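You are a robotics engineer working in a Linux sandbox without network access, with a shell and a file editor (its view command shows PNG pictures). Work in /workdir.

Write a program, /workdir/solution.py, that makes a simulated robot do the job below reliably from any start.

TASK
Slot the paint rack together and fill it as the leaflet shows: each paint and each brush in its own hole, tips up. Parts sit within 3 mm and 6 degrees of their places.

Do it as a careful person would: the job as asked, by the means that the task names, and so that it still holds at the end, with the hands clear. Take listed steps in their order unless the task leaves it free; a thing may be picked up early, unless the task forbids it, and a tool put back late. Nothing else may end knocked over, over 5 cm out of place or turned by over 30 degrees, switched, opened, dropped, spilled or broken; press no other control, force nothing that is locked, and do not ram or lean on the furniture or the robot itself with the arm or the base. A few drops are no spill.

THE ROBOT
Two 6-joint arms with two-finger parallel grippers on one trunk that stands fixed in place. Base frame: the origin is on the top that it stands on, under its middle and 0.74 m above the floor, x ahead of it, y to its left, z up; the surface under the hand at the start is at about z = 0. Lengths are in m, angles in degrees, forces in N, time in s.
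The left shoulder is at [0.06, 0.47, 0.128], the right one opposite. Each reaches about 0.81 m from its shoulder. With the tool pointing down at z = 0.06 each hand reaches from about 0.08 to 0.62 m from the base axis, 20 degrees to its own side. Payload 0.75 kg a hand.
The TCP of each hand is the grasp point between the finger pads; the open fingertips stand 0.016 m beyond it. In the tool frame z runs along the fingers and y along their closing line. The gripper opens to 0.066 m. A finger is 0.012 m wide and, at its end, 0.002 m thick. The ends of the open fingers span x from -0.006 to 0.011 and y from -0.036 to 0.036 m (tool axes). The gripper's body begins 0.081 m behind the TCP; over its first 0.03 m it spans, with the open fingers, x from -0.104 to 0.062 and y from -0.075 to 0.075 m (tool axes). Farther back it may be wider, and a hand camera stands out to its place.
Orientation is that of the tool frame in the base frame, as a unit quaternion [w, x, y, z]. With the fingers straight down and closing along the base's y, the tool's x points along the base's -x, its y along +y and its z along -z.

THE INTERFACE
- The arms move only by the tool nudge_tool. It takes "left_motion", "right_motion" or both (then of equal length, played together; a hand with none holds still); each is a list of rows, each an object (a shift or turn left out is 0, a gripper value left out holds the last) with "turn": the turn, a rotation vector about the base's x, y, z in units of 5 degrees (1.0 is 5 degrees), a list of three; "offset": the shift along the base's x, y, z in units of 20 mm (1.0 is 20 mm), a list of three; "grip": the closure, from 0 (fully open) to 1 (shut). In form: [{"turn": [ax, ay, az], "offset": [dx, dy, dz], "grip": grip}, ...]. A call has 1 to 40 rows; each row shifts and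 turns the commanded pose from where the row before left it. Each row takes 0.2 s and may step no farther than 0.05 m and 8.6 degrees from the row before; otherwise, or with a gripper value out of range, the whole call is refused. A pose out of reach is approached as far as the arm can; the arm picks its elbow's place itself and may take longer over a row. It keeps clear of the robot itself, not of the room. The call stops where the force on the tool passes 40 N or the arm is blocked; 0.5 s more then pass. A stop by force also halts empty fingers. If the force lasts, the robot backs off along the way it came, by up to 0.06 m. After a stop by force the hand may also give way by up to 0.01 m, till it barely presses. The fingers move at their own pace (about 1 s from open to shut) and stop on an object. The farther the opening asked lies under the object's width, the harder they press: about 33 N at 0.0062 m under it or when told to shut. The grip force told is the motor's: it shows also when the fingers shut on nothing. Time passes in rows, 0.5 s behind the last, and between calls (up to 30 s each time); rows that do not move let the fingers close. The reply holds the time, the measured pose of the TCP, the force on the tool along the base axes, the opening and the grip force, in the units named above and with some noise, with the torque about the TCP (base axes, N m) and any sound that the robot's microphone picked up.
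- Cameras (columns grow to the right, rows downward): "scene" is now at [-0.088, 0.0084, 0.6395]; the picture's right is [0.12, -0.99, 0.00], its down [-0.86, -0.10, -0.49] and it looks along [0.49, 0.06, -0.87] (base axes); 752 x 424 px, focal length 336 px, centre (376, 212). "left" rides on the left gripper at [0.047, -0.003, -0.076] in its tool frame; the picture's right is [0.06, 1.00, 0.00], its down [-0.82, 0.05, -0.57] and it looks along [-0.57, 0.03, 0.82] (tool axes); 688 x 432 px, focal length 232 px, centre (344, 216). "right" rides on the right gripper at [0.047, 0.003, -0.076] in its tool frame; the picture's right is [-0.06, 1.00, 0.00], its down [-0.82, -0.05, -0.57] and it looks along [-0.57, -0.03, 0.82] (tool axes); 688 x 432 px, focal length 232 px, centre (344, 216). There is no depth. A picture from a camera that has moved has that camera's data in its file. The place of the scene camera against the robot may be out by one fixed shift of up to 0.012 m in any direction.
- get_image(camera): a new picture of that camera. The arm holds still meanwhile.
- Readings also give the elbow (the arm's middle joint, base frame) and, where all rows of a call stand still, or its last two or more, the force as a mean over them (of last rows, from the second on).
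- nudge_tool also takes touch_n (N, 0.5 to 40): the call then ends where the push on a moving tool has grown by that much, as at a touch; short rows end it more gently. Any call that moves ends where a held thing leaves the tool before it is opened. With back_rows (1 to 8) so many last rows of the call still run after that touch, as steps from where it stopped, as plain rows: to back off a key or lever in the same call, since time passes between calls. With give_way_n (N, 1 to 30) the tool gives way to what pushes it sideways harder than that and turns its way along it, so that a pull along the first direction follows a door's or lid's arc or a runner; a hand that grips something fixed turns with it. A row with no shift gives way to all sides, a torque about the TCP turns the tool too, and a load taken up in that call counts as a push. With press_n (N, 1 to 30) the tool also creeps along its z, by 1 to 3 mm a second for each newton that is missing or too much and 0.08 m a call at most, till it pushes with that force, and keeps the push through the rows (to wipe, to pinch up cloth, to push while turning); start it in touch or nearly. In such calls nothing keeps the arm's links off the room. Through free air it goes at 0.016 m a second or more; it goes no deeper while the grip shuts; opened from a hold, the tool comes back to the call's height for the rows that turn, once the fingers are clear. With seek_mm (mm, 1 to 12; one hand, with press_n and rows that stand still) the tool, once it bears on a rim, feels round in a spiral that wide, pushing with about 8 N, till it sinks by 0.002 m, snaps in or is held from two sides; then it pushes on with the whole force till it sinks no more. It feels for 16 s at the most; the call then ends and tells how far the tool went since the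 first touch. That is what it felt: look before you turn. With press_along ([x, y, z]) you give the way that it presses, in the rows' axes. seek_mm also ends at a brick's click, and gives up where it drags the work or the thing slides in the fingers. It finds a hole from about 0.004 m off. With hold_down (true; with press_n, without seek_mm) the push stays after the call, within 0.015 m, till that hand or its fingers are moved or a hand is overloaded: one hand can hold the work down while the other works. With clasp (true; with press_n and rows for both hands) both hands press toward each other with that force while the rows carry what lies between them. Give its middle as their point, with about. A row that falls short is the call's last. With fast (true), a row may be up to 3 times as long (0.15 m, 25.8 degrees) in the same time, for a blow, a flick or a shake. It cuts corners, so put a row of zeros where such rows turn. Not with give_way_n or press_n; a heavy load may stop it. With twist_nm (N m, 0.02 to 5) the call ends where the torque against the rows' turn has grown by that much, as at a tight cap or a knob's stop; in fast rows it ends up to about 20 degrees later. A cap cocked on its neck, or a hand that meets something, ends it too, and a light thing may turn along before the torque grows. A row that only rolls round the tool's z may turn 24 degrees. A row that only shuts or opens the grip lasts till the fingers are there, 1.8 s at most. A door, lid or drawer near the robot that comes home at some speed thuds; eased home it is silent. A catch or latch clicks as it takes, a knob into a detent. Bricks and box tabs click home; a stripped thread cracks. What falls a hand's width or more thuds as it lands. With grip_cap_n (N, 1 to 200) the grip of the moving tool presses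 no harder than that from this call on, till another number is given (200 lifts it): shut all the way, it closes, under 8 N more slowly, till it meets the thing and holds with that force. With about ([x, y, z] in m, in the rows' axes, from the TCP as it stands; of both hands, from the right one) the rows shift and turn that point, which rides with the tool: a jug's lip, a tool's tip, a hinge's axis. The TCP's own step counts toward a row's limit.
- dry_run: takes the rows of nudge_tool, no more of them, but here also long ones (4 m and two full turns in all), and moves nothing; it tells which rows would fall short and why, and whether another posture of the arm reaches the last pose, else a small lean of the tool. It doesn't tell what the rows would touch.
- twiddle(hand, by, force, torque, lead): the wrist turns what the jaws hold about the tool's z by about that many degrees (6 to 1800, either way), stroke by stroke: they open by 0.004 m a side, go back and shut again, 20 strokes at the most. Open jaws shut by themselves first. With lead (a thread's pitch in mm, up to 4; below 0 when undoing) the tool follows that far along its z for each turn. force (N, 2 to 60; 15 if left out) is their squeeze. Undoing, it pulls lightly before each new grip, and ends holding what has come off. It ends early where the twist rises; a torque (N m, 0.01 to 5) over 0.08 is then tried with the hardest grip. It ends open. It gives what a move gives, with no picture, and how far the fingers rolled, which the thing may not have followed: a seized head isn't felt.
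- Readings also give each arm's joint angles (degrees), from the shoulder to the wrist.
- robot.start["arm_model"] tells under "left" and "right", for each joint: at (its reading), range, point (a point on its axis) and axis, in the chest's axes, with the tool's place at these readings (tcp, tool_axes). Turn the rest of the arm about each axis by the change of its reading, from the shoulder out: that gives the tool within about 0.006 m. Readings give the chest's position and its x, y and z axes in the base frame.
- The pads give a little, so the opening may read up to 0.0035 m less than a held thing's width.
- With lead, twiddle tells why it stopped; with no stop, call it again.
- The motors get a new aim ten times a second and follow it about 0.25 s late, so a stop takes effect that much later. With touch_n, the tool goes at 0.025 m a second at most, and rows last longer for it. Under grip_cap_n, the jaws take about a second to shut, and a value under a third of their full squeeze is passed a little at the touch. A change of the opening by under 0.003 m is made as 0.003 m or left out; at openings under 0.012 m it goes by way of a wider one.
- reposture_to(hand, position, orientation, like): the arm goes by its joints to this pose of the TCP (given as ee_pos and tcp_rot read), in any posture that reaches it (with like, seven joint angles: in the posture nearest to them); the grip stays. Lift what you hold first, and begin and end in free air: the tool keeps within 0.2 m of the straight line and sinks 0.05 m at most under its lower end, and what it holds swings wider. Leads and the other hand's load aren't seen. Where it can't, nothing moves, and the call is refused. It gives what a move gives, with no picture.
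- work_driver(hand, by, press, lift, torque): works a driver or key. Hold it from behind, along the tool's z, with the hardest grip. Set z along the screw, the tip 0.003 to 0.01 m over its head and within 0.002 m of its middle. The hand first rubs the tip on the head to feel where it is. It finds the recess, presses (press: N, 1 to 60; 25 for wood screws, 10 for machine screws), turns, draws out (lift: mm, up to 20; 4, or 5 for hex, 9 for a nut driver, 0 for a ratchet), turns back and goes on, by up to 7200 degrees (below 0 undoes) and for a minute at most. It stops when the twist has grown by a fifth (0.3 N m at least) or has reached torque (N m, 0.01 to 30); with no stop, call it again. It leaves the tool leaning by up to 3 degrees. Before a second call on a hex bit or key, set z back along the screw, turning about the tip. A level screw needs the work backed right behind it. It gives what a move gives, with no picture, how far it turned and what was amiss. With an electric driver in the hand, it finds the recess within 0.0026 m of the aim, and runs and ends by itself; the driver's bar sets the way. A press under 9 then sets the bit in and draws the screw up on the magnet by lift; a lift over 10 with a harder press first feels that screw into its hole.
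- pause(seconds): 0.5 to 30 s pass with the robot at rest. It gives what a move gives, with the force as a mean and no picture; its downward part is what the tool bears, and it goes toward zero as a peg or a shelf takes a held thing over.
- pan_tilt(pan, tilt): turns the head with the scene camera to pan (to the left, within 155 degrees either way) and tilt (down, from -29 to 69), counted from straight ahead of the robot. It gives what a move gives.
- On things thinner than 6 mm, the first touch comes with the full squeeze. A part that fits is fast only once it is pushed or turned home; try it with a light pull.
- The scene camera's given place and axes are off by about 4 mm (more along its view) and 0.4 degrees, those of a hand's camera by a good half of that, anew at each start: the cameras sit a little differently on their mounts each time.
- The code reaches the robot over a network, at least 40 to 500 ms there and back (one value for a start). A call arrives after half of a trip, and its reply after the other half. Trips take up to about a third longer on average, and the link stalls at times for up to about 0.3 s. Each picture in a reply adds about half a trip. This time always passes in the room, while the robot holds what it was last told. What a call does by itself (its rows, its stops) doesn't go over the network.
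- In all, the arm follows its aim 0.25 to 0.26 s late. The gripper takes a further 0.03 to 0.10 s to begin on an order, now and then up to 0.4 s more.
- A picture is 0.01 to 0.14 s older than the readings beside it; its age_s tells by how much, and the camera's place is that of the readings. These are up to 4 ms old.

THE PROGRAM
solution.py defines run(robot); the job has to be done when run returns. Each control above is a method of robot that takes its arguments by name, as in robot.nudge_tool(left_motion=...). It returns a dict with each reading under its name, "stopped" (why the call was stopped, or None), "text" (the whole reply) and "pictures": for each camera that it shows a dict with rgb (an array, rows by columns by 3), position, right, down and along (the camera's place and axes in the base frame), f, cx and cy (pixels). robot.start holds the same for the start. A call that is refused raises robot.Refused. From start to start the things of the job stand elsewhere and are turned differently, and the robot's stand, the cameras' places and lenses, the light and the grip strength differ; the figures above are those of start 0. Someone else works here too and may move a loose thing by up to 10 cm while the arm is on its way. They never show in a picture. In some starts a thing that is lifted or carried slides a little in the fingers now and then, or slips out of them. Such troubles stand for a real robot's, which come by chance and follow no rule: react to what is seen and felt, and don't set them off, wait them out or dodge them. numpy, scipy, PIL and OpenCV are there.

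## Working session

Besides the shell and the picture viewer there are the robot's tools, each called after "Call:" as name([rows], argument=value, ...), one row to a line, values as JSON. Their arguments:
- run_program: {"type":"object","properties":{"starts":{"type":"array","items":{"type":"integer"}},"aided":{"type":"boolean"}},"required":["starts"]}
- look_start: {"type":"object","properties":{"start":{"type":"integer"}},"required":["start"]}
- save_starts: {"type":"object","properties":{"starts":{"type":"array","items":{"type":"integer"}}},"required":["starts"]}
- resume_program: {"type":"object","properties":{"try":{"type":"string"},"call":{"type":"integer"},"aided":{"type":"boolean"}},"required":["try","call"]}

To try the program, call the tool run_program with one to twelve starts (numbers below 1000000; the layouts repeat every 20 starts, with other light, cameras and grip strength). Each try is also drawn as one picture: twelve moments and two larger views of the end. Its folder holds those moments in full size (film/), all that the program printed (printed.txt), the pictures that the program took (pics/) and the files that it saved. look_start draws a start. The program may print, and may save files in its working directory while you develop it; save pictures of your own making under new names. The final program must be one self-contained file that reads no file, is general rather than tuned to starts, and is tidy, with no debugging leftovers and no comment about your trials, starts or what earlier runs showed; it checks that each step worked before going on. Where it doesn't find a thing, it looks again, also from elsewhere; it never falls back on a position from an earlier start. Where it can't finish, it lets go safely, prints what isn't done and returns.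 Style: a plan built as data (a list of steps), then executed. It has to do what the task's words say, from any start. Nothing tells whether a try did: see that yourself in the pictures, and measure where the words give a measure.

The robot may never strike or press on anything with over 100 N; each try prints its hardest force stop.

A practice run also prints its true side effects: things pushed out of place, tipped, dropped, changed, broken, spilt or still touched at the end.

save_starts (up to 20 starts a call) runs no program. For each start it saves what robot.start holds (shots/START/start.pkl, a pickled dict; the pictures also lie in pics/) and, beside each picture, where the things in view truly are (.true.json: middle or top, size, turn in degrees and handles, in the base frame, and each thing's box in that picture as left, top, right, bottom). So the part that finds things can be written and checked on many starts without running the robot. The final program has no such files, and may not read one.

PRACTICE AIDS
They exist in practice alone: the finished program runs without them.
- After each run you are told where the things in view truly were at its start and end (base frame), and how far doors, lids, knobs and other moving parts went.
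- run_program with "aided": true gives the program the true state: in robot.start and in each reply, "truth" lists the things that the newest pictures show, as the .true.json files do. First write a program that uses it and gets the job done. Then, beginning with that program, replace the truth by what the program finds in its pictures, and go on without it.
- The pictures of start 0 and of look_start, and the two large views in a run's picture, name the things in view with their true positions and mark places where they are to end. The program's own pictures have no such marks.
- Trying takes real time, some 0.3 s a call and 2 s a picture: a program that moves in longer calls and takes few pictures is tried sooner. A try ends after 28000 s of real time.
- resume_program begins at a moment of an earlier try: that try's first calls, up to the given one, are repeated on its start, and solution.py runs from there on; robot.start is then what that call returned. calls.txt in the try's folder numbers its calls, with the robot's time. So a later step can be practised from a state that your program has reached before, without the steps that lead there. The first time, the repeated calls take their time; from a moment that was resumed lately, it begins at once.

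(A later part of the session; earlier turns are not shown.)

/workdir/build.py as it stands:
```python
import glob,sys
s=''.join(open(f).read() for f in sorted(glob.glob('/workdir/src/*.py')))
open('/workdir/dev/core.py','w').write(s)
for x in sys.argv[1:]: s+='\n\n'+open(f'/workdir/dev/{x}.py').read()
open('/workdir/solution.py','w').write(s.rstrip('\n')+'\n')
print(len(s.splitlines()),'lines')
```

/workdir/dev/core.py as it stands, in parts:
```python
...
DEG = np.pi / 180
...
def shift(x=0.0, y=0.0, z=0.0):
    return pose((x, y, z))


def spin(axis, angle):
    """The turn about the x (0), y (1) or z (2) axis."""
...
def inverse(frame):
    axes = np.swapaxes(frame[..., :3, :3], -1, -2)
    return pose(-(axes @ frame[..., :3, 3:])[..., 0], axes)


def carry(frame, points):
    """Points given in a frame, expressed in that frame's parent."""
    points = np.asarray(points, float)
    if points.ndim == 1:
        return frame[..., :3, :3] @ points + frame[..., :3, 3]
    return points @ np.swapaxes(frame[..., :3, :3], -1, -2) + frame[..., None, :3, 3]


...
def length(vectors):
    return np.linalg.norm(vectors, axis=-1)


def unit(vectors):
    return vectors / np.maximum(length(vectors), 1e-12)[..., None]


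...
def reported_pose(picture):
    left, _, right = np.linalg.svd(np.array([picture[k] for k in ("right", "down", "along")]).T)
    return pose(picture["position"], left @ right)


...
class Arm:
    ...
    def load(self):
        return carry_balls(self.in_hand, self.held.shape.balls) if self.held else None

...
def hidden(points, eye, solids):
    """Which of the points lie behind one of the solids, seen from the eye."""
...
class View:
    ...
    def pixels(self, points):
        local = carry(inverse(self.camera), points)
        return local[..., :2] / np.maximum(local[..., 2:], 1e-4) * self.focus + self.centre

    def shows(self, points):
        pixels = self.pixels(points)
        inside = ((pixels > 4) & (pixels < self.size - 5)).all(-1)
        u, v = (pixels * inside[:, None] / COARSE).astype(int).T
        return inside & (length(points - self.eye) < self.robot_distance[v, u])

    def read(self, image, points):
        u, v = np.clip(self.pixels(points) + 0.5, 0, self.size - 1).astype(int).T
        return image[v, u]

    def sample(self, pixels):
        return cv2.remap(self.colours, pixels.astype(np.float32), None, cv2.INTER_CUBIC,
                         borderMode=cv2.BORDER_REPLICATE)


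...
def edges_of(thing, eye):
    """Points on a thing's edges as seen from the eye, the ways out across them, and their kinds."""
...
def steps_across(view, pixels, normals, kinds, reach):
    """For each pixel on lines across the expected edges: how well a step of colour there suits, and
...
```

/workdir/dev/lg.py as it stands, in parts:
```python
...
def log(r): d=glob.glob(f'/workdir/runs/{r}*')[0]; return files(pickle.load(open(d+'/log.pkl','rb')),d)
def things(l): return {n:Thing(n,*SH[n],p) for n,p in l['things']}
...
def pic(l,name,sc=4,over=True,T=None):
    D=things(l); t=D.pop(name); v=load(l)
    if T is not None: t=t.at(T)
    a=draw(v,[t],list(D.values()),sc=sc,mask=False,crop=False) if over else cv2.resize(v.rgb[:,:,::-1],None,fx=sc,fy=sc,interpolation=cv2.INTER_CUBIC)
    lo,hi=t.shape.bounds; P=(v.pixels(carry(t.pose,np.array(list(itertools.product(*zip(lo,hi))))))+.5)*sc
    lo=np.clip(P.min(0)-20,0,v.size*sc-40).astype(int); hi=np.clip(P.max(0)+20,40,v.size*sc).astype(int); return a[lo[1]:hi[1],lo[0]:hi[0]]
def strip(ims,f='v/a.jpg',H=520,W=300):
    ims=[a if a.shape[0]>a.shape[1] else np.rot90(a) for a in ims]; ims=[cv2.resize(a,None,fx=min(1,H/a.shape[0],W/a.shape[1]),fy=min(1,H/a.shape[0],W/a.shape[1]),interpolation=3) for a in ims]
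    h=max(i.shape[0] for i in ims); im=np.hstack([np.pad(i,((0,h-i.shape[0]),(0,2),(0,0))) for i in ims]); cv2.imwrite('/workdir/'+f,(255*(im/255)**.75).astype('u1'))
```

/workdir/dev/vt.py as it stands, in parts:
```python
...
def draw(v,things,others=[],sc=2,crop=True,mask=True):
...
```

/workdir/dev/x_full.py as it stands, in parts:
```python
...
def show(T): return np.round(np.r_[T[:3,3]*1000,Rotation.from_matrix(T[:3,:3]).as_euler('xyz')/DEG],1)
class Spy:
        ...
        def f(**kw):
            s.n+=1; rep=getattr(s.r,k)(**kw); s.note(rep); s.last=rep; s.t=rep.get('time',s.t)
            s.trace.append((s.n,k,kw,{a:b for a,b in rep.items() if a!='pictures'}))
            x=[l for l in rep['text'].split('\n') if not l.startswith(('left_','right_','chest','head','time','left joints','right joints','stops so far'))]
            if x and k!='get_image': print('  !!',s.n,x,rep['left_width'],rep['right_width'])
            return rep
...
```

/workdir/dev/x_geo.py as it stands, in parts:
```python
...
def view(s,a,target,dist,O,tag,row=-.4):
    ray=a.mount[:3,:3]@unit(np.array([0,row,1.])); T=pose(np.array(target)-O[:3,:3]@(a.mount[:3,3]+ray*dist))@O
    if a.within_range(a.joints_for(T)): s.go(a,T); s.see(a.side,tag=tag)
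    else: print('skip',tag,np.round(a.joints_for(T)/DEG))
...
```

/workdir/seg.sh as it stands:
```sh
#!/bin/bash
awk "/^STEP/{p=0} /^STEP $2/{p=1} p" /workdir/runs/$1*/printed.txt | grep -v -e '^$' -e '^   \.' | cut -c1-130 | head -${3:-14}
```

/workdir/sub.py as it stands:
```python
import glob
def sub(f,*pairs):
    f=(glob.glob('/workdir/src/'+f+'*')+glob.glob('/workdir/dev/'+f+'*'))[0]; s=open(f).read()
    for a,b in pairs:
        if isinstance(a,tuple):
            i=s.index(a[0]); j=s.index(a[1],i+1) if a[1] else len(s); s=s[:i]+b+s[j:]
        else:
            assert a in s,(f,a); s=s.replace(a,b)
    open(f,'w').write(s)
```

```bash
cd /workdir && awk '/^STEP/{p=0} /^STEP lower/{p=1} p' runs/023_start22/printed.txt | grep -v '^$' | cut -c1-120 | grep -v '\. fit' | head -80; ./seg.sh 023_start37 upper 16
```

```text
STEP lower plate 304 477 633
 route 312 r[0,0,3]w14l0
  fit lower plate [83] [-0.  -0.   0.1  0.1 -0.2 -0. ] 0.99 256
  fit lower plate [84] [-0.1  0.2  0.2  0.   0.  -0. ] 0.98 205
  closed 318 13 [ -4.6   1.2 -56.6  -0.6  -0.3  -0.6] 0.0297
lower plate: the fingers did not close on it
STEP lower plate 392 602 816
 route 401 r[0,0,3]w14l0
  fit lower plate [103] [ 0.1 -0.6 -1.  -0.1 -0.4 -0.2] 0.99 252
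  fit lower plate [104] [-0.   0.3  0.2  0.1  0.1  0. ] 0.98 199
  closed 408 13 [  5.   -1.4 -57.1   0.8   1.4  -0.6] 0.0297
lower plate: the fingers did not close on it
STEP lower plate 424 662 883
 route 431 r[0,0,3]w14l8
  fit lower plate [108] [ 0.5 -0.4 -1.   0.  -0.3 -0. ] 0.99 258
  fit lower plate [109] [-0.2 -0.1  0.  -0.   0.1 -0. ] 0.98 207
  closed 437 13 [ -3.3   1.8 -59.    0.4  -1.   -0.6] 0.0297
lower plate: the fingers did not close on it
STEP lower plate 453 708 941
 route 459 r[0,0,3]w14l16
  fit lower plate [113] [ 3.   2.1 -0.1  0.  -0.1  2.2] 0.99 246
  fit lower plate [114] [-0.2 -0.2 -0.   0.1 -0.1  0. ] 0.99 214
  closed 465 13 [ -3.    2.4 -58.6   0.2  -0.5  -1.1] 0.0297
lower plate: the fingers did not close on it
STEP lower plate 483 751 996
 route 487 r[0,0,3]w14l16
  fit lower plate [118] [ 2.4  2.1  0.1 -0.2  0.3  1.8] 0.99 331
  fit lower plate [119] [-0.  -0.1  0.  -0.   0.1 -0. ] 0.99 257
  closed 494 13 [  4.   -1.7 -58.8  -0.3   1.   -0.3] 0.0297
lower plate: the fingers did not close on it
STEP lower plate 510 793 1052
 route 517 r[0,0,3]w14l8
  fit lower plate [123] [ 1.4  1.6  0.4 -0.1  0.1  1.4] 0.99 265
  fit lower plate [124] [ 0.3  0.4  1.3 -1.2 -0.5  0.4] 0.93 71
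  closed 524 12 [ 0.3  1.7 -1.6  0.1  0.8 -0.1] 0.0122
  fitw lower plate [125, 126] [ 3.8  2.3  1.2 -0.3  0.1  1.5] 0.93 87 err [-1.   6.9  2.4]
  fit base [128, 127] [ 0.  -0.   0.3  0.1 -0.   0. ] 0.84 451
  fitw lower plate [127, 128] [-4.3  0.6 -2.4  0.5 -2.8  1.4] 0.61 128 err [-2.   5.9  0.4]
  fit base [130, 129] [ 0.1  0.   0.1 -0.   0.   0. ] 0.87 437
  fitw lower plate [129, 130] [-1.3  1.5 -0.9 -2.   3.  -0.1] 0.85 119 err [-3.2  8.1 -0.1]
   . 552 [-0.7 -1.  14.1 -2.3 -0.8  0.1] [4.1, 15.7, -1.3]
   . 553 [ 0.1 -0.5 14.3 -1.1 -0.5  0. ] [4.1, 15.7, -1.7]
   . 554 [ 0.8  1.  14.5 -1.  -0.5  0.1] [0.6, -2.2, -1.4]
   . 555 [-0.3  0.4 14.4 -1.1 -0.2  0.2] [-0.7, -3.8, -2.4]
   . 556 [-0.1  0.6 12.1 -0.9 -0.1 -0.2] [0.3, 4.8, 0.7]
   . 557 [-1.7 -0.3 11.4 -0.8  0.1  0. ] [1.9, 5.6, 1.7]
   . 558 [-0.4 -1.2  8.6 -0.9 -0.   0.2] [1.4, 10.3, 4.2]
   . 559 [-0.9 -1.1  8.6 -0.8  0.1  0.2] [0.3, 9.7, 6.8]
   . 560 [-0.9 -0.9  8.5 -0.2 -0.1  0.2] [0.9, 10.3, 8.0]
   . 561 [-0.3 -0.8  8.6 -0.3 -0.1  0.2] [-3.4, -8.0, 2.3]
   . 562 [-1.4 -0.6  8.6 -0.3  0.4  0.2] [0.9, 10.2, 5.3]
   . 563 [-0.8 -0.5  8.5 -0.3  0.5  0.2] [-2.0, -3.2, 6.9]
   . 564 [-0.5 -0.3  8.4 -0.4  0.5  0.1] [-3.2, -5.1, 6.9]
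   . 565 [-0.5 -0.1  8.3 -0.5  0.4  0.1] [-4.9, -11.3, 5.9]
   . 566 [-1.4 -0.1  8.4 -0.2  0.3  0.2] [-2.6, -9.6, 10.2]
   . 567 [-1.7 -0.1  8.3 -0.1  0.3  0.3] [-3.1, -6.1, 11.7]
   . 568 [-1.7  0.   8.4 -0.1  0.3  0.2] [-0.2, 3.2, 14.3]
 lower False 551 17 [-1.7  0.   8.4 -0.1  0.3  0.2] tips [2.7 2.6 6.2] 0.0122
  !! 570 ['stopped in row 8 (right hand): the held thing left the tool; the commanded pose is now the measured one'] 0.0
lower plate: the lower plate slipped out of the fingers
STEP lower plate 574 899 1216
FOUND 628 3 lower plate [457.4 -54.7   8.  -23.2   0.1  87.7]0.93
lower plate: no arm can bring it to its place
Not done: lower plate, black paint, grey paint, white paint, yellow paint, brown paint, green paint, orange brush, teal 
END 631 1364 62
STEP upper plate 354 560 744
 route 363 _r[0,0,3]w44l20>l[0,0,3]w14l0
  fit upper plate [96] [-0.1 -0.3 -0.1 -0.2  1.3 -0.1] 0.99 311
  fit upper plate [97] [-0.  -0.   0.1  0.1  0.2 -0. ] 0.99 301
  closed 369 9 [ 0.5 -0.5 -0.9 -0.2  0.  -0.8] 0.0432
upper plate: the upper plate slipped out of the fingers
  !! 382 ['stopped in row 1 (right hand): the held thing left the tool; the commanded pose is now the measured one'] 0.0661 0.0
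STEP upper plate 386 621 811
FOUND 438 3 upper plate [484.8 -27.9   0.   -0.9  -0.1  83.4]0.96
 route 438 _r[0,0,3]w44l20>l[0,0,3]w14l0
  fit upper plate [115] [-0.  -0.3  0.1 -0.1  1.1 -0. ] 0.99 313
  fit upper plate [116] [-0.1  0.2  0.2  0.2  0.2  0. ] 0.99 300
  closed 444 9 [ 0.6 -1.7 -0.4 -0.4  0.4 -0.3] 0.0432
  fitw upper plate [117, 118] [-1.6  0.5 -0.5  0.1 -0.3  0.1] 0.76 585 err [ 1.1  5.1 -0.4]
 lower True 459 10 [-1.2 -0.1  0.6  0.   0.2 -0.2] tips [0.5 1.7 3.7] 0.0432
  fit upper plate [119] [ 1.6  0.9 -0.2 -0.  -0.1 -0.2] 0.99 290
```

```bash
cd /workdir && export OMP_NUM_THREADS=1 && cat >> dev/lg.py <<'E'
def trace(r,a,b,side):
    for n,k,kw,rep in pickle.load(open(glob.glob(f'/workdir/runs/{r}*')[0]+'/trace.pkl','rb'))[a-1:b]:
        if k!='get_image': print(n,k[:5],[len(v) for x,v in kw.items() if 'motion' in x],np.array(rep[side+'_ee_pos'])*1000,rep[side+'_wrist_force'],rep[side+'_width'],rep[side+'_gripper_force'],rep['stopped'] or '')
E
python3 - <<'E'
from dev.lg import *
trace('023_start22',319,330,'right'); print(); trace('023_start22',528,537,'right'); print(); trace('023_start37',372,383,'right')
L=log('023_start22'); M=log('023_start37')
strip([pic(L[83],'lower plate',2,False),pic(L[84],'lower plate',2,False),pic(L[129],'lower plate',2),pic(M[97],'upper plate',2,False)],H=640,W=260)
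E
```

```text
319 nudge [3] [ 198.2 -281.6   40.7] [-1.5, 0.6, 5.6] 0.0297 0.0 
320 nudge [5] [ 204.2 -278.6   31.1] [-7.7, -4.2, 20.0] 0.0304 1.1 
321 nudge [1] [ 204.5 -278.2   31.1] [-7.4, -10.6, 17.7] 0.03 0.7 
322 nudge [1] [ 204.8 -277.8   31.1] [-6.2, -6.6, 18.7] 0.03 0.4 
323 nudge [1] [ 204.9 -277.6   31.1] [-3.2, -2.0, 20.9] 0.03 0.3 
324 nudge [1] [ 204.8 -277.7   31.5] [1.7, 6.4, 7.6] 0.0297 0.1 
325 nudge [1] [ 204.1 -278.1   31. ] [0.8, 3.1, 11.1] 0.0294 0.1 
326 nudge [1] [ 204.7 -277.6   31.1] [-7.7, -8.3, 14.8] 0.03 1.8 
327 nudge [1] [ 205.1 -277.1   30.9] [-6.8, -7.9, 21.4] 0.03 0.9 
328 nudge [1] [ 205.5 -277.3   31.3] [2.0, 6.4, 6.7] 0.0297 0.1 
329 nudge [1] [ 205.8 -277.2   31.5] [-1.1, -2.1, 0.7] 0.0297 0.0 
330 nudge [1] [ 205.9 -277.2   31.6] [-1.1, -2.3, 1.2] 0.0297 0.1 

528 nudge [1] [ 216.1 -271.9   29.9] [-2.3, -3.2, 16.6] 0.0297 0.3 
529 nudge [1] [ 216.1 -271.8   29.8] [-2.1, -1.0, 20.6] 0.0297 0.3 
530 nudge [1] [ 216.  -271.9   30.1] [4.5, 5.9, 5.1] 0.0297 0.1 
531 nudge [1] [ 215.8 -272.1   29.9] [2.5, 5.9, 11.0] 0.0297 0.1 
532 nudge [1] [ 215.7 -272.1   29.7] [0.0, 3.5, 18.9] 0.0297 0.5 
533 nudge [1] [ 215.8 -271.8   29.6] [0.2, 0.7, 22.9] 0.0297 0.6 
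534 nudge [1] [ 215.4 -271.9   30.2] [3.0, 5.6, 10.5] 0.0297 0.3 
535 nudge [1] [ 215.7 -272.2   30.1] [2.0, 4.5, 13.4] 0.0297 0.2 
536 nudge [1] [ 215.7 -274.4   28.5] [1.5, 1.1, 11.5] 0.0122 31.1 
537 nudge [14] [ 216.9 -276.1   83.7] [2.0, 0.8, -8.4] 0.0122 31.2 

372 nudge [1] [487.4 -41.2  11.7] [13.9, 10.8, 3.7] 0.0583 0.1 
373 nudge [1] [487.4 -41.1  11.6] [14.1, 11.2, 3.6] 0.0583 0.1 
374 nudge [1] [487.5 -41.1  11.6] [11.7, 10.0, 3.9] 0.058 0.0 
375 nudge [1] [487.1 -41.5  11.8] [-0.2, -0.8, 0.5] 0.0586 0.9 
376 nudge [1] [486.8 -41.6  11.8] [-0.5, -2.4, 0.1] 0.0586 1.1 
377 nudge [1] [486.5 -41.7  11.5] [6.1, 4.3, 0.3] 0.0586 1.0 
378 nudge [1] [485.3 -41.3  11.7] [14.5, 10.4, 3.3] 0.0432 32.7 
379 nudge [14] [484.9 -42.5  63.6] [1.3, 2.1, -5.4] 0.0432 32.8 
380 pause [] [485.2 -42.2  65.9] [5.1, 5.0, -3.7] 0.0 0.1 
381 pause [] [485.7 -41.9  66.7] [5.8, 5.5, -3.9] 0.0 24.6 
382 nudge [1] [485.7 -41.9  67.2] [-2.5, -2.4, -1.2] 0.0 24.3 stopped in row 1 (right hand): the held thing left the tool; the commanded pose is now the measured one
383 pause [] [485.7 -41.9  67.2] [-2.7, -2.4, -0.1] 0.0 24.6 
```

View /workdir/v/a.jpg

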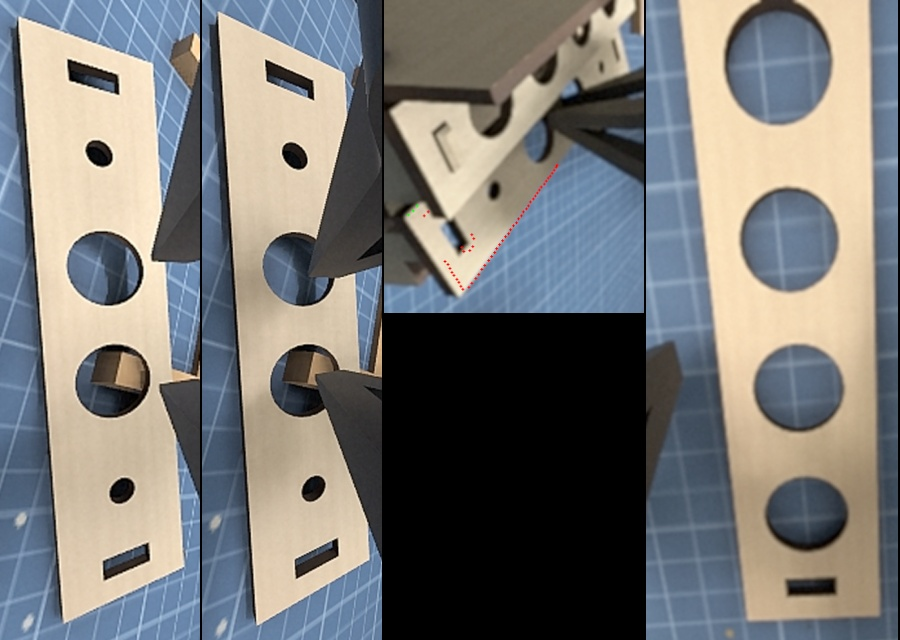

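```bash
cd /workdir && export OMP_NUM_THREADS=1 && python3 - <<'E'
from dev.lg import *
L=log('023_start36'); D=things(L[48]); t=D.pop('leaflet'); O=list(D.values()); print(show(t.pose))
for i in list(range(46,62)):
    v=load(L[i]); p,a,k=edges_of(t,v.eye); ok=v.shows(p)&~hidden(p,v.eye,O); p,a,k=p[ok],a[ok],k[ok]
    if len(p)<5: continue
    su,pl=steps_across(v,v.pixels(p),unit((a@v.camera[:3,:3])[:,:2]),k,4); loc=carry(inverse(t.pose),p); j=su.argmax(1); m=pl[np.arange(len(p)),j]
    print(i,v.cam,end=' ')
    for nm,sel in (('bot',loc[:,2]<.002),('top',loc[:,2]>.264),('L',loc[:,0]<-.2099),('R',loc[:,0]>.2099)):
        if sel.sum()>5: g=sel&(su.max(1)>.25); print(nm,sel.sum(),round(g.sum()/sel.sum(),2),round(np.median(m[g]),1) if g.any() else '',end=' | ')
    print()
cv2.imwrite('v/a.jpg',np.hstack([draw(load(L[i]),[t],O,sc=1,crop=False,mask=False)[:,a:b] for i,a,b in ((46,0,300),(47,388,688),(48,220,560))]))
E
```

```text
[495.  -16.2   4.   -1.6   0.  -91.1]
46 left bot 118 1.0 0.2 | R 7 1.0 -0.0 | 
47 right bot 151 1.0 -0.0 | R 30 0.93 0.0 | 
48 scene bot 145 0.31 -4.1 | top 183 0.05 -2.8 | L 114 0.04 -3.0 | R 129 0.01 -0.3 | 
49 left bot 41 1.0 -0.1 | top 177 1.0 0.2 | L 71 1.0 0.2 | R 51 1.0 -0.4 | 
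50 left bot 61 1.0 0.0 | 
54 left bot 90 1.0 0.4 | R 10 1.0 0.5 | 
55 right bot 181 1.0 0.1 | L 129 1.0 0.3 | R 77 1.0 -0.3 | 
56 right bot 55 1.0 -0.1 | top 16 1.0 0.2 | R 129 1.0 -0.1 | 
59 right R 91 0.98 0.6 | 
60 right R 165 1.0 0.9 | Traceback (most recent call last):
  File "<stdin>", line 11, in <module>
    return _nx.concatenate(arrs, 1, dtype=dtype, casting=casting)
           ~~~~~~~~~~~~~~~^^^^^^^^^^^^^^^^^^^^^^^^^^^^^^^^^^^^^^^
ValueError: all the input array dimensions except for the concatenation axis must match exactly, but along dimension 0, the array at index 0 has size 432 and the array at index 2 has size 424
```

View /workdir/v/a.jpg

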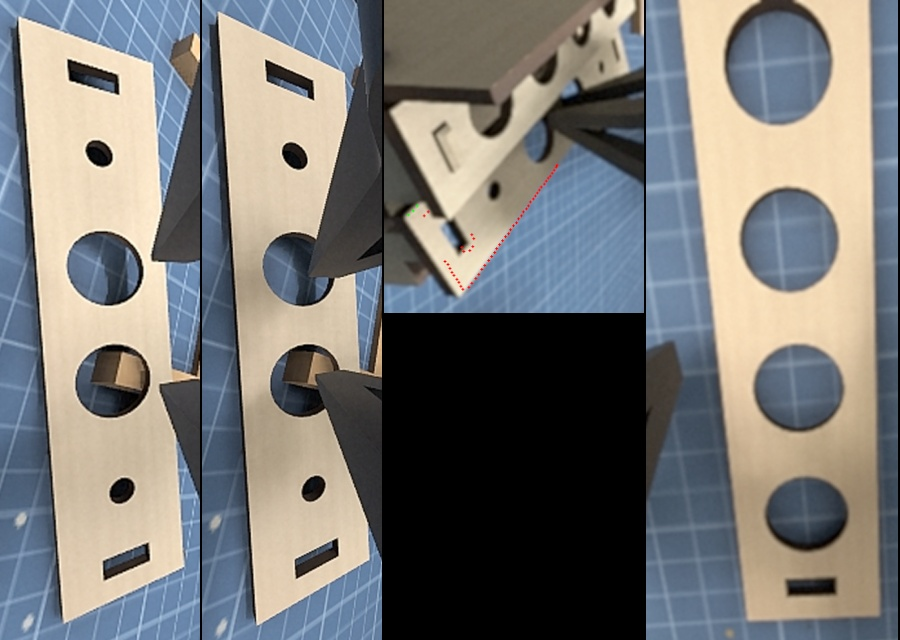

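```bash
cd /workdir && export OMP_NUM_THREADS=1 && python3 - <<'E'
from dev.lg import *
import json
for d in sorted(glob.glob('runs/02[23]*')):
    L=[l for l in log(d[5:]) if l['cam']=='scene']; E=np.array([l['eye'] for l in L])*1000; m=np.median(E,0)
    j=json.load(open(L[0]['file'].replace('.png','.json')))
    print(d[5:],len(L),m-np.array(j['position'])*1000,(length(E-m)>3).sum(),round(np.percentile(length(E-m),90),1))
L=[l for l in log('023_start36') if l['cam']=='scene']; print(np.array([l['eye'] for l in L])[:8]*1000)
cv2.imwrite('v/a.jpg',cv2.imread(L[1]['file']))
E
```

```text
022_start25 22 [ 0.6  0.4 -4.3] 0 0.4
022_start26 31 [ 6.3  6.3 -6. ] 1 0.9
022_start29 33 [-7.4  4.2 -1.1] 0 0.3
022_start31 30 [0.8 5.6 3.1] 0 0.2
022_start32 38 [-0.7  7.3 -3.1] 0 0.4
022_start33 32 [ 2.8 -7.1 -6.6] 0 0.5
022_start34 33 [ 5.9 -4.6 -3. ] 0 0.2
022_start37 18 [ 5.6 -8.2 -2.7] 0 0.5
023_start21 30 [ 0.3 -1.8 -0.2] 0 0.6
023_start22 19 [-4.1 -2.1 -9.2] 0 0.2
023_start25 32 [ 0.7  0.4 -4.3] 0 0.7
023_start27 31 [-3.9 11.  -1.3] 0 0.4
023_start28 31 [-3.4  5.3 -7.3] 0 0.2
023_start30 31 [-7.6 -4.8  0.9] 0 0.5
023_start35 31 [-0.6 -4.4  4. ] 0 0.2
023_start36 34 [-4.7 -4.7 -3.1] 0 0.2
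023_start37 32 [ 5.8 -8.6 -2.7] 0 0.9
023_start38 30 [ 7.1  0.2 -1.5] 0 0.7
023_start39 31 [-0.7  5.6 -5.4] 0 0.4
[[-91.4  -4.8 636.9]
 [-91.3  -4.7 637. ]
 [-91.5  -4.7 636.8]
 [-91.5  -4.6 636.9]
 [-91.2  -4.6 636.9]
 [-91.5  -4.6 636.9]
 [-91.6  -4.7 636.8]
 [-91.2  -4.6 636.9]]
```

View /workdir/v/a.jpg

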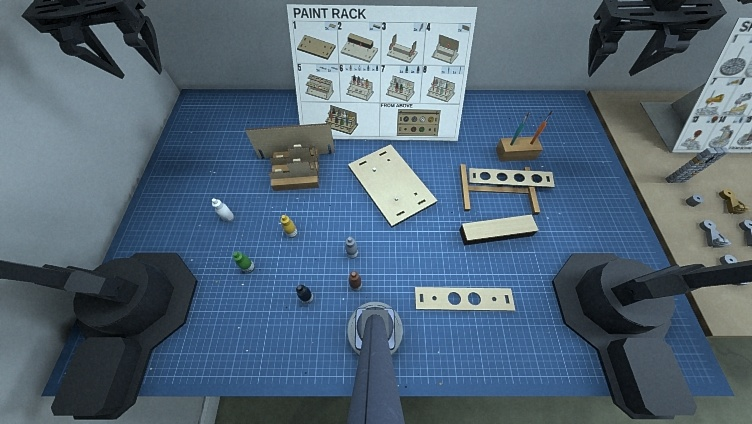

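```bash
cd /workdir && export OMP_NUM_THREADS=1 && cat dev/bench.py | head -60
```

```text
import sys; sys.path.insert(0,'/workdir')
from dev.lg import *
import re,collections
from multiprocessing import Pool
def world(l):
    D=things(l); names=[n for n,_ in l['things']]
    if 'base' in D:
        i=names.index('base'); j=names.index('holder') if 'holder' in names else names.index('brush stand')
        b=D['base']; b.riders=tuple(D[n].at(inverse(b.pose)@D.pop(n).pose) for n in names[i+1:j])
    return D
def solids(D,t): return [p for x in D.values() if x is not t for p in x.pieces]
def cases(r):
    d=glob.glob(f'/workdir/runs/{r}*')[0]; out=[]
    for line in open(d+'/printed.txt'):
        m=re.match(r'(   \. fit|  fitw|  fit) (.*?) \[([\d, ]+)\] \[(.*?)\] ([\d.]+) (\d+)',line)
        if m: out.append((m[1].strip(),m[2],eval('['+m[3]+']'),np.array(m[4].split(),float),float(m[5]),int(m[6])))
    return out
def one(r):
    cv2.setNumThreads(1); L=log(r); R=[]; rng=np.random.default_rng(0); cache={}
    for k,(kind,name,ids,d,m,e) in enumerate(cases(r)):
        if SH[name][0].profile is not None and 'round' not in sys.argv: continue
        if kind=='. fit' and (len(ids)>3 or k%2): continue
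        if ids[0] not in cache: cache={i:load(L[i]) for i in ids}
        V=[cache.get(i) or load(L[i]) for i in ids]; D=world(L[min(ids)]); t=D.get(name)
        if t is None or e<25: continue
        S=solids(D,t)
        if kind=='fitw':
            if m<0.3: continue
            t=t.at(displaced(t.pose,d*UNITS)); F=lambda x: fit(x,V,S,pose(t.middle),(1.5,1.5,1.5,1.5,1.5,1.5)); sp=np.array([1,1,1,1,1,1.])
        else: F=lambda x: refine(x,V,S); sp=np.array([1,1,0,0,0,.3] if 'panel' in name or 'brush' in name else [2.5,2.5,0,0,0,1.2])
        f=F(t); errs=[length(F(t.at(displaced(t.pose,rng.normal(size=6)*sp*UNITS))).pose[:3,3]-f.pose[:3,3])/MM for _ in range(2)]
        a=rng.uniform(0,7); far=rng.uniform(20,45); g=F(t.at(shift(far*MM*np.cos(a),far*MM*np.sin(a))@t.pose))
        key='side' if 'side' in name else 'plate' if 'plate' in name else 'paint' if 'paint' in name else 'brush' if SH[name][0] is BRUSH else name
        if key=='base': key+=str(min(len(t.riders)//4,2))
        c=[x['centre'] for i in ids for x in L[i]['truth'] or [] if ('side' if 'side' in name else 'stand' if 'stand' in name else name.split()[0]) in x['name']]
        te=min([carry(f.pose,np.mean(t.shape.bounds,0))-x for x in c],key=length,default=np.full(3,np.nan))[:2]/MM
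        R.append([(key,kind if kind!='fit' else 'near'),f.match,g.match if g.edges>25 else np.nan,max(errs),te,(r,ids)])
    for key in {x[0][0][:4] for x in R}:
        off=np.nanmedian([x[4] for x in R if x[0][0][:4]=='base'],0) 
    for x in R: x.append(length(x[4]-off))
    return R
if __name__=='__main__':
    runs=[d[14:] for a in sys.argv[1:] for d in sorted(glob.glob(f'/workdir/runs/{a}*'))]
    with Pool(2) as p: R=sum(p.map(one,runs,1),[])
    pickle.dump(R,open('/workdir/v/bench.pkl','wb')); G=collections.defaultdict(list)
    for x in R: G[x[0]].append(x)
    for k,X in sorted(G.items()):
        m,g,e,te=(np.array([x[i] for x in X]) for i in (1,2,3,6))
        print(f"{k[0]:12}{k[1]:6}{len(X):4} true {m.min():.2f} {np.percentile(m,10):.2f} {np.median(m):.2f} false {np.nanmedian(g):.2f} {np.nanpercentile(g,90):.2f} scatter {np.percentile(e,90):.1f} {e.max():.1f} err {np.nanmedian(te):.1f} {np.nanmax(te):.1f} worst",X[m.argmin()][5][0][-2:],X[m.argmin()][5][1])
```

```bash
cd /workdir && export OMP_NUM_THREADS=1 && python3 - <<'E'
from dev.lg import *
for d in sorted(glob.glob('runs/023*')):
    L=log(d[5:]); print(d[-2:],[ (lambda b:np.round(b/b.mean(),2).tolist())(load(l).balance) for l in L[18:21]])
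E
R="023_start36 023_start21 023_start27 023_start38 022_start32"; python3 dev/bench.py $R round 2>/dev/null | cut -c1-100 > v/b0.txt
python3 - <<'E'
from sub import sub
sub('50',("    strips = view.sample(pixels[:, None] + offsets[:, None] * normals[:, None])\n","    strips = view.sample(pixels[:, None] + offsets[:, None] * normals[:, None]) * view.balance\n"),("((inner * view.balance)[..., 2] <","(inner[..., 2] <"))
E
python3 build.py x_full; python3 dev/bench.py $R round 2>/dev/null | cut -c1-100 > v/b1.txt; paste -d'\n' v/b0.txt v/b1.txt | cut -c1-92
```

```text
21 [[1.03, 0.99, 0.97], [1.03, 1.0, 0.97], [1.06, 1.0, 0.94]]
22 [[1.01, 0.99, 1.0], [0.99, 1.0, 1.0], [1.01, 1.0, 0.99]]
25 [[0.99, 0.99, 1.02], [0.99, 0.99, 1.02], [1.01, 0.97, 1.02]]
27 [[1.05, 0.99, 0.96], [1.0, 1.0, 1.0], [1.03, 1.0, 0.97]]
28 [[0.99, 1.0, 1.01], [0.96, 1.0, 1.04], [1.05, 1.02, 0.94]]
30 [[0.92, 1.01, 1.07], [0.92, 0.99, 1.08], [0.97, 1.0, 1.03]]
35 [[1.03, 0.99, 0.98], [1.0, 1.0, 1.01], [1.03, 1.0, 0.97]]
36 [[1.01, 1.0, 0.99], [1.0, 1.0, 1.01], [1.09, 0.97, 0.94]]
37 [[0.94, 1.0, 1.06], [0.93, 1.0, 1.07], [0.99, 1.0, 1.01]]
38 [[0.95, 1.0, 1.05], [0.93, 1.0, 1.08], [0.93, 1.0, 1.07]]
39 [[0.95, 0.98, 1.06], [0.96, 0.99, 1.05], [0.97, 1.0, 1.03]]
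2060 lines
```

```bash
cd /workdir && export OMP_NUM_THREADS=1 && sed -i "s/        if SH\[name\]\[0\].profile is not None and/        if name not in SH: continue\n&/" dev/bench.py && R="023_start36 023_start21 023_start27 023_start38 022_start32"; python3 dev/bench.py $R round 2>v/err | cut -c1-100 > v/b1.txt; tail -3 v/err
sed -i 's/ \* normals\[:, None\]) \* view.balance/ * normals[:, None])/; s/& (inner\[..., 2\] < 0.7/\& ((inner * view.balance)[..., 2] < 0.7/' dev/core.py;  python3 dev/bench.py $R round 2>/dev/null | cut -c1-100 > v/b0.txt; python3 build.py x_full;  paste -d'\n' v/b0.txt v/b1.txt | cut -c1-92
```

```text
/workdir/dev/bench.py:50: RuntimeWarning: All-NaN slice encountered
  print(f"{k[0]:12}{k[1]:6}{len(X):4} true {m.min():.2f} {np.percentile(m,10):.2f} {np.median(m):.2f} false {np.nanmedian(g):.2f} {np.nanpercentile(g,90):.2f} scatter {np.percentile(e,90):.1f} {e.max():.1f} err {np.nanmedian(te):.1f} {np.nanmax(te):.1f} worst",X[m.argmin()][5][0][-2:],X[m.argmin()][5][1])
2060 lines
back panel  . fit   17 true 0.66 0.71 0.77 false 0.11 0.25 scatter 0.8 1.7 err 0.7 0.9 worst
back panel  . fit   17 true 0.66 0.73 0.79 false 0.09 0.23 scatter 0.8 1.7 err 0.7 1.0 worst
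back panel  fitw    26 true 0.72 0.80 0.85 false 0.16 0.29 scatter 1.7 2.9 err 1.2 2.6 worst
back panel  fitw    26 true 0.74 0.79 0.85 false 0.15 0.28 scatter 1.6 2.9 err 1.2 2.6 worst
back panel  near    10 true 0.80 0.81 0.85 false 0.09 0.53 scatter 2.0 3.0 err 0.6 1.5 worst
back panel  near    10 true 0.79 0.79 0.86 false 0.09 0.52 scatter 2.0 3.0 err 0.6 1.5 worst
base0       . fit    9 true 0.75 0.80 0.87 false 0.16 0.33 scatter 0.0 0.1 err 0.3 0.8 worst
base0       . fit    9 true 0.75 0.80 0.87 false 0.16 0.33 scatter 0.0 0.1 err 0.3 0.8 worst
base0       near    62 true 0.67 0.79 0.89 false 0.20 0.36 scatter 0.0 0.1 err 0.5 1.0 worst
base0       near    62 true 0.67 0.78 0.89 false 0.20 0.36 scatter 0.0 0.1 err 0.5 1.0 worst
base1       . fit    8 true 0.77 0.78 0.83 false 0.23 0.35 scatter 0.2 0.3 err 0.2 0.6 worst
base1       . fit    8 true 0.77 0.78 0.83 false 0.22 0.35 scatter 0.2 0.3 err 0.2 0.6 worst
base1       near    60 true 0.69 0.75 0.82 false 0.17 0.38 scatter 0.2 0.4 err 0.3 1.2 worst
base1       near    60 true 0.68 0.75 0.81 false 0.17 0.37 scatter 0.2 0.4 err 0.3 1.2 worst
base2       . fit   23 true 0.73 0.75 0.79 false 0.26 0.41 scatter 0.1 0.3 err 0.4 0.8 worst
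base2       . fit   23 true 0.74 0.75 0.79 false 0.26 0.40 scatter 0.1 0.2 err 0.4 0.8 worst
base2       near    92 true 0.55 0.66 0.72 false 0.17 0.36 scatter 0.2 0.4 err 0.4 1.2 worst
base2       near    92 true 0.55 0.65 0.72 false 0.17 0.37 scatter 0.2 0.5 err 0.4 1.2 worst
brush       . fit   76 true 0.59 0.70 0.78 false 0.17 0.32 scatter 0.9 2.3 err 0.6 3.3 worst
brush       . fit   76 true 0.62 0.72 0.80 false 0.17 0.32 scatter 0.9 2.3 err 0.5 3.3 worst
brush       fitw    51 true 0.43 0.68 0.82 false 0.26 0.38 scatter 2.5 2.8 err 0.9 4.4 worst
brush       fitw    51 true 0.41 0.69 0.82 false 0.26 0.38 scatter 2.4 3.7 err 0.9 4.4 worst
brush       near    21 true 0.51 0.68 0.81 false 0.19 0.46 scatter 1.0 1.3 err 0.6 2.1 worst
brush       near    21 true 0.50 0.66 0.82 false 0.20 0.36 scatter 1.1 1.6 err 0.6 2.4 worst
brush stand . fit   37 true 0.81 0.95 0.97 false 0.17 0.35 scatter 0.0 0.1 err 0.5 1.1 worst
brush stand . fit   37 true 0.81 0.95 0.98 false 0.17 0.36 scatter 0.0 0.1 err 0.5 1.1 worst
holder      . fit   50 true 0.84 0.89 0.92 false 0.23 0.50 scatter 0.0 0.1 err 0.5 1.1 worst
holder      . fit   50 true 0.84 0.89 0.92 false 0.24 0.49 scatter 0.0 0.1 err 0.5 1.1 worst
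leaflet     . fit   43 true 0.22 0.25 0.96 false 0.28 0.42 scatter 0.1 0.2 err nan nan worst
leaflet     . fit   43 true 0.94 0.95 0.97 false 0.33 0.53 scatter 0.1 0.2 err nan nan worst
paint       . fit  159 true 0.61 0.71 0.83 false 0.11 0.31 scatter 0.5 1.4 err 0.6 2.0 worst
paint       . fit  159 true 0.61 0.71 0.83 false 0.12 0.26 scatter 0.5 1.8 err 0.6 2.0 worst
paint       fitw   152 true 0.59 0.67 0.76 false 0.23 0.34 scatter 1.6 4.3 err 0.7 3.8 worst
paint       fitw   152 true 0.60 0.66 0.76 false 0.21 0.33 scatter 1.7 4.3 err 0.7 3.8 worst
paint       near    60 true 0.60 0.70 0.79 false 0.18 0.34 scatter 0.1 3.9 err 0.6 1.2 worst
paint       near    60 true 0.59 0.69 0.78 false 0.22 0.32 scatter 0.1 5.0 err 0.6 1.2 worst
plate       . fit   29 true 0.84 0.84 0.95 false 0.20 0.37 scatter 0.7 0.9 err 0.6 1.2 worst
plate       . fit   29 true 0.84 0.86 0.95 false 0.21 0.38 scatter 0.7 0.9 err 0.6 1.2 worst
plate       fitw    50 true 0.70 0.75 0.88 false 0.14 0.34 scatter 0.0 0.4 err 0.7 1.4 worst
plate       fitw    50 true 0.69 0.75 0.88 false 0.14 0.35 scatter 0.0 0.4 err 0.6 1.4 worst
plate       near    20 true 0.93 0.98 0.99 false 0.08 0.19 scatter 0.0 0.0 err 0.6 0.9 worst
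plate       near    20 true 0.93 0.98 0.99 false 0.07 0.19 scatter 0.0 0.0 err 0.6 0.9 worst
riser       fitw    25 true 0.64 0.69 0.78 false 0.09 0.20 scatter 0.2 1.3 err 0.5 1.1 worst
riser       fitw    25 true 0.64 0.69 0.78 false 0.09 0.18 scatter 0.2 1.2 err 0.5 1.1 worst
riser       near    10 true 0.95 0.96 0.96 false 0.02 0.49 scatter 0.1 0.1 err 0.4 1.1 worst
riser       near    10 true 0.95 0.96 0.96 false 0.02 0.49 scatter 0.1 0.1 err 0.4 1.1 worst
side        . fit   14 true 0.60 0.65 0.73 false 0.16 0.28 scatter 0.7 1.4 err 0.7 1.5 worst
side        . fit   14 true 0.59 0.70 0.74 false 0.17 0.30 scatter 0.7 1.2 err 0.7 1.5 worst
side        fitw    54 true 0.53 0.66 0.76 false 0.12 0.29 scatter 1.4 2.6 err 0.7 1.6 worst
side        fitw    54 true 0.54 0.65 0.77 false 0.11 0.26 scatter 1.4 2.7 err 0.7 1.6 worst
side        near    22 true 0.69 0.74 0.79 false 0.10 0.37 scatter 2.0 2.4 err 0.8 1.5 worst
side        near    22 true 0.67 0.74 0.78 false 0.10 0.37 scatter 1.8 2.3 err 0.7 1.5 worst
```

```bash
cd /workdir && export OMP_NUM_THREADS=1 && python3 - <<'E'
from sub import sub
sub('30',("shift(z=1) @ spin(0, 62 * DEG)","shift(z=5) @ spin(0, 60 * DEG)"))
import re,glob,numpy as np
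for d in sorted(glob.glob('runs/02[23]*')):
    out=[]
    for seg in open(d+'/printed.txt').read().split('STEP ')[1:]:
        F=[np.array(m.split(),float) for m in re.findall(r'  fitw .*?\] \[(.*?)\]',seg.split(' lower ')[0] if 'lower plate' not in seg[:12] else re.split(r'\n lower',seg)[0])]
        if len(F)==3 and (max(abs(f[2]) for f in F)>2.7 or max(np.abs(f[3:5]).max() for f in F)>4.5): out.append(seg.split()[0]+str([(round(f[2]),round(np.linalg.norm(f[3:5]))) for f in F]).replace(' ',''))
    print(d[5:8],d[-2:],*out)
E
```

```text
022 25
022 26 black[(3,2),(-2,2),(-2,3)] grey[(3,1),(-3,1),(0,0)] brown[(3,2),(-3,1),(0,1)] green[(4,2),(-3,2),(-1,0)]
022 29 lower[(0,1),(0,5),(0,2)] grey[(6,1),(-5,1),(-1,0)] brown[(4,2),(-3,0),(-1,1)] green[(5,2),(-5,2),(-1,1)]
022 31 grey[(6,1),(-3,2),(-1,3)]
022 32 black[(6,1),(-7,1),(0,0)] grey[(4,2),(-5,2),(0,0)] brown[(3,1),(-3,2),(0,0)] green[(6,0),(-6,0),(-1,0)]
022 33 grey[(5,0),(-6,1),(1,0)] yellow[(3,0),(-3,0),(0,0)] black[(4,0),(-5,2),(2,1)] brown[(3,2),(-2,1),(-1,1)] green[(5,1),(-4,1),(0,0)]
022 34 upper[(0,5),(0,4),(0,1)] black[(3,1),(-1,1),(-9,3)] grey[(4,1),(-4,2),(0,0)] yellow[(2,1),(-4,3),(1,2)] brown[(3,2),(-3,1),(-2,1)] green[(4,1),(3,3),(-7,4)]
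022 37
023 21 green[(3,1),(0,0),(0,0)]
023 22
023 25
023 27
023 28
023 30 grey[(4,2),(0,0),(0,0)]
023 35 green[(-3,2),(1,1),(0,2)]
023 36
023 37 green[(4,2),(0,0),(0,0)]
023 38 upper[(0,1),(0,5),(0,1)] green[(3,0),(0,1),(0,0)]
023 39
```

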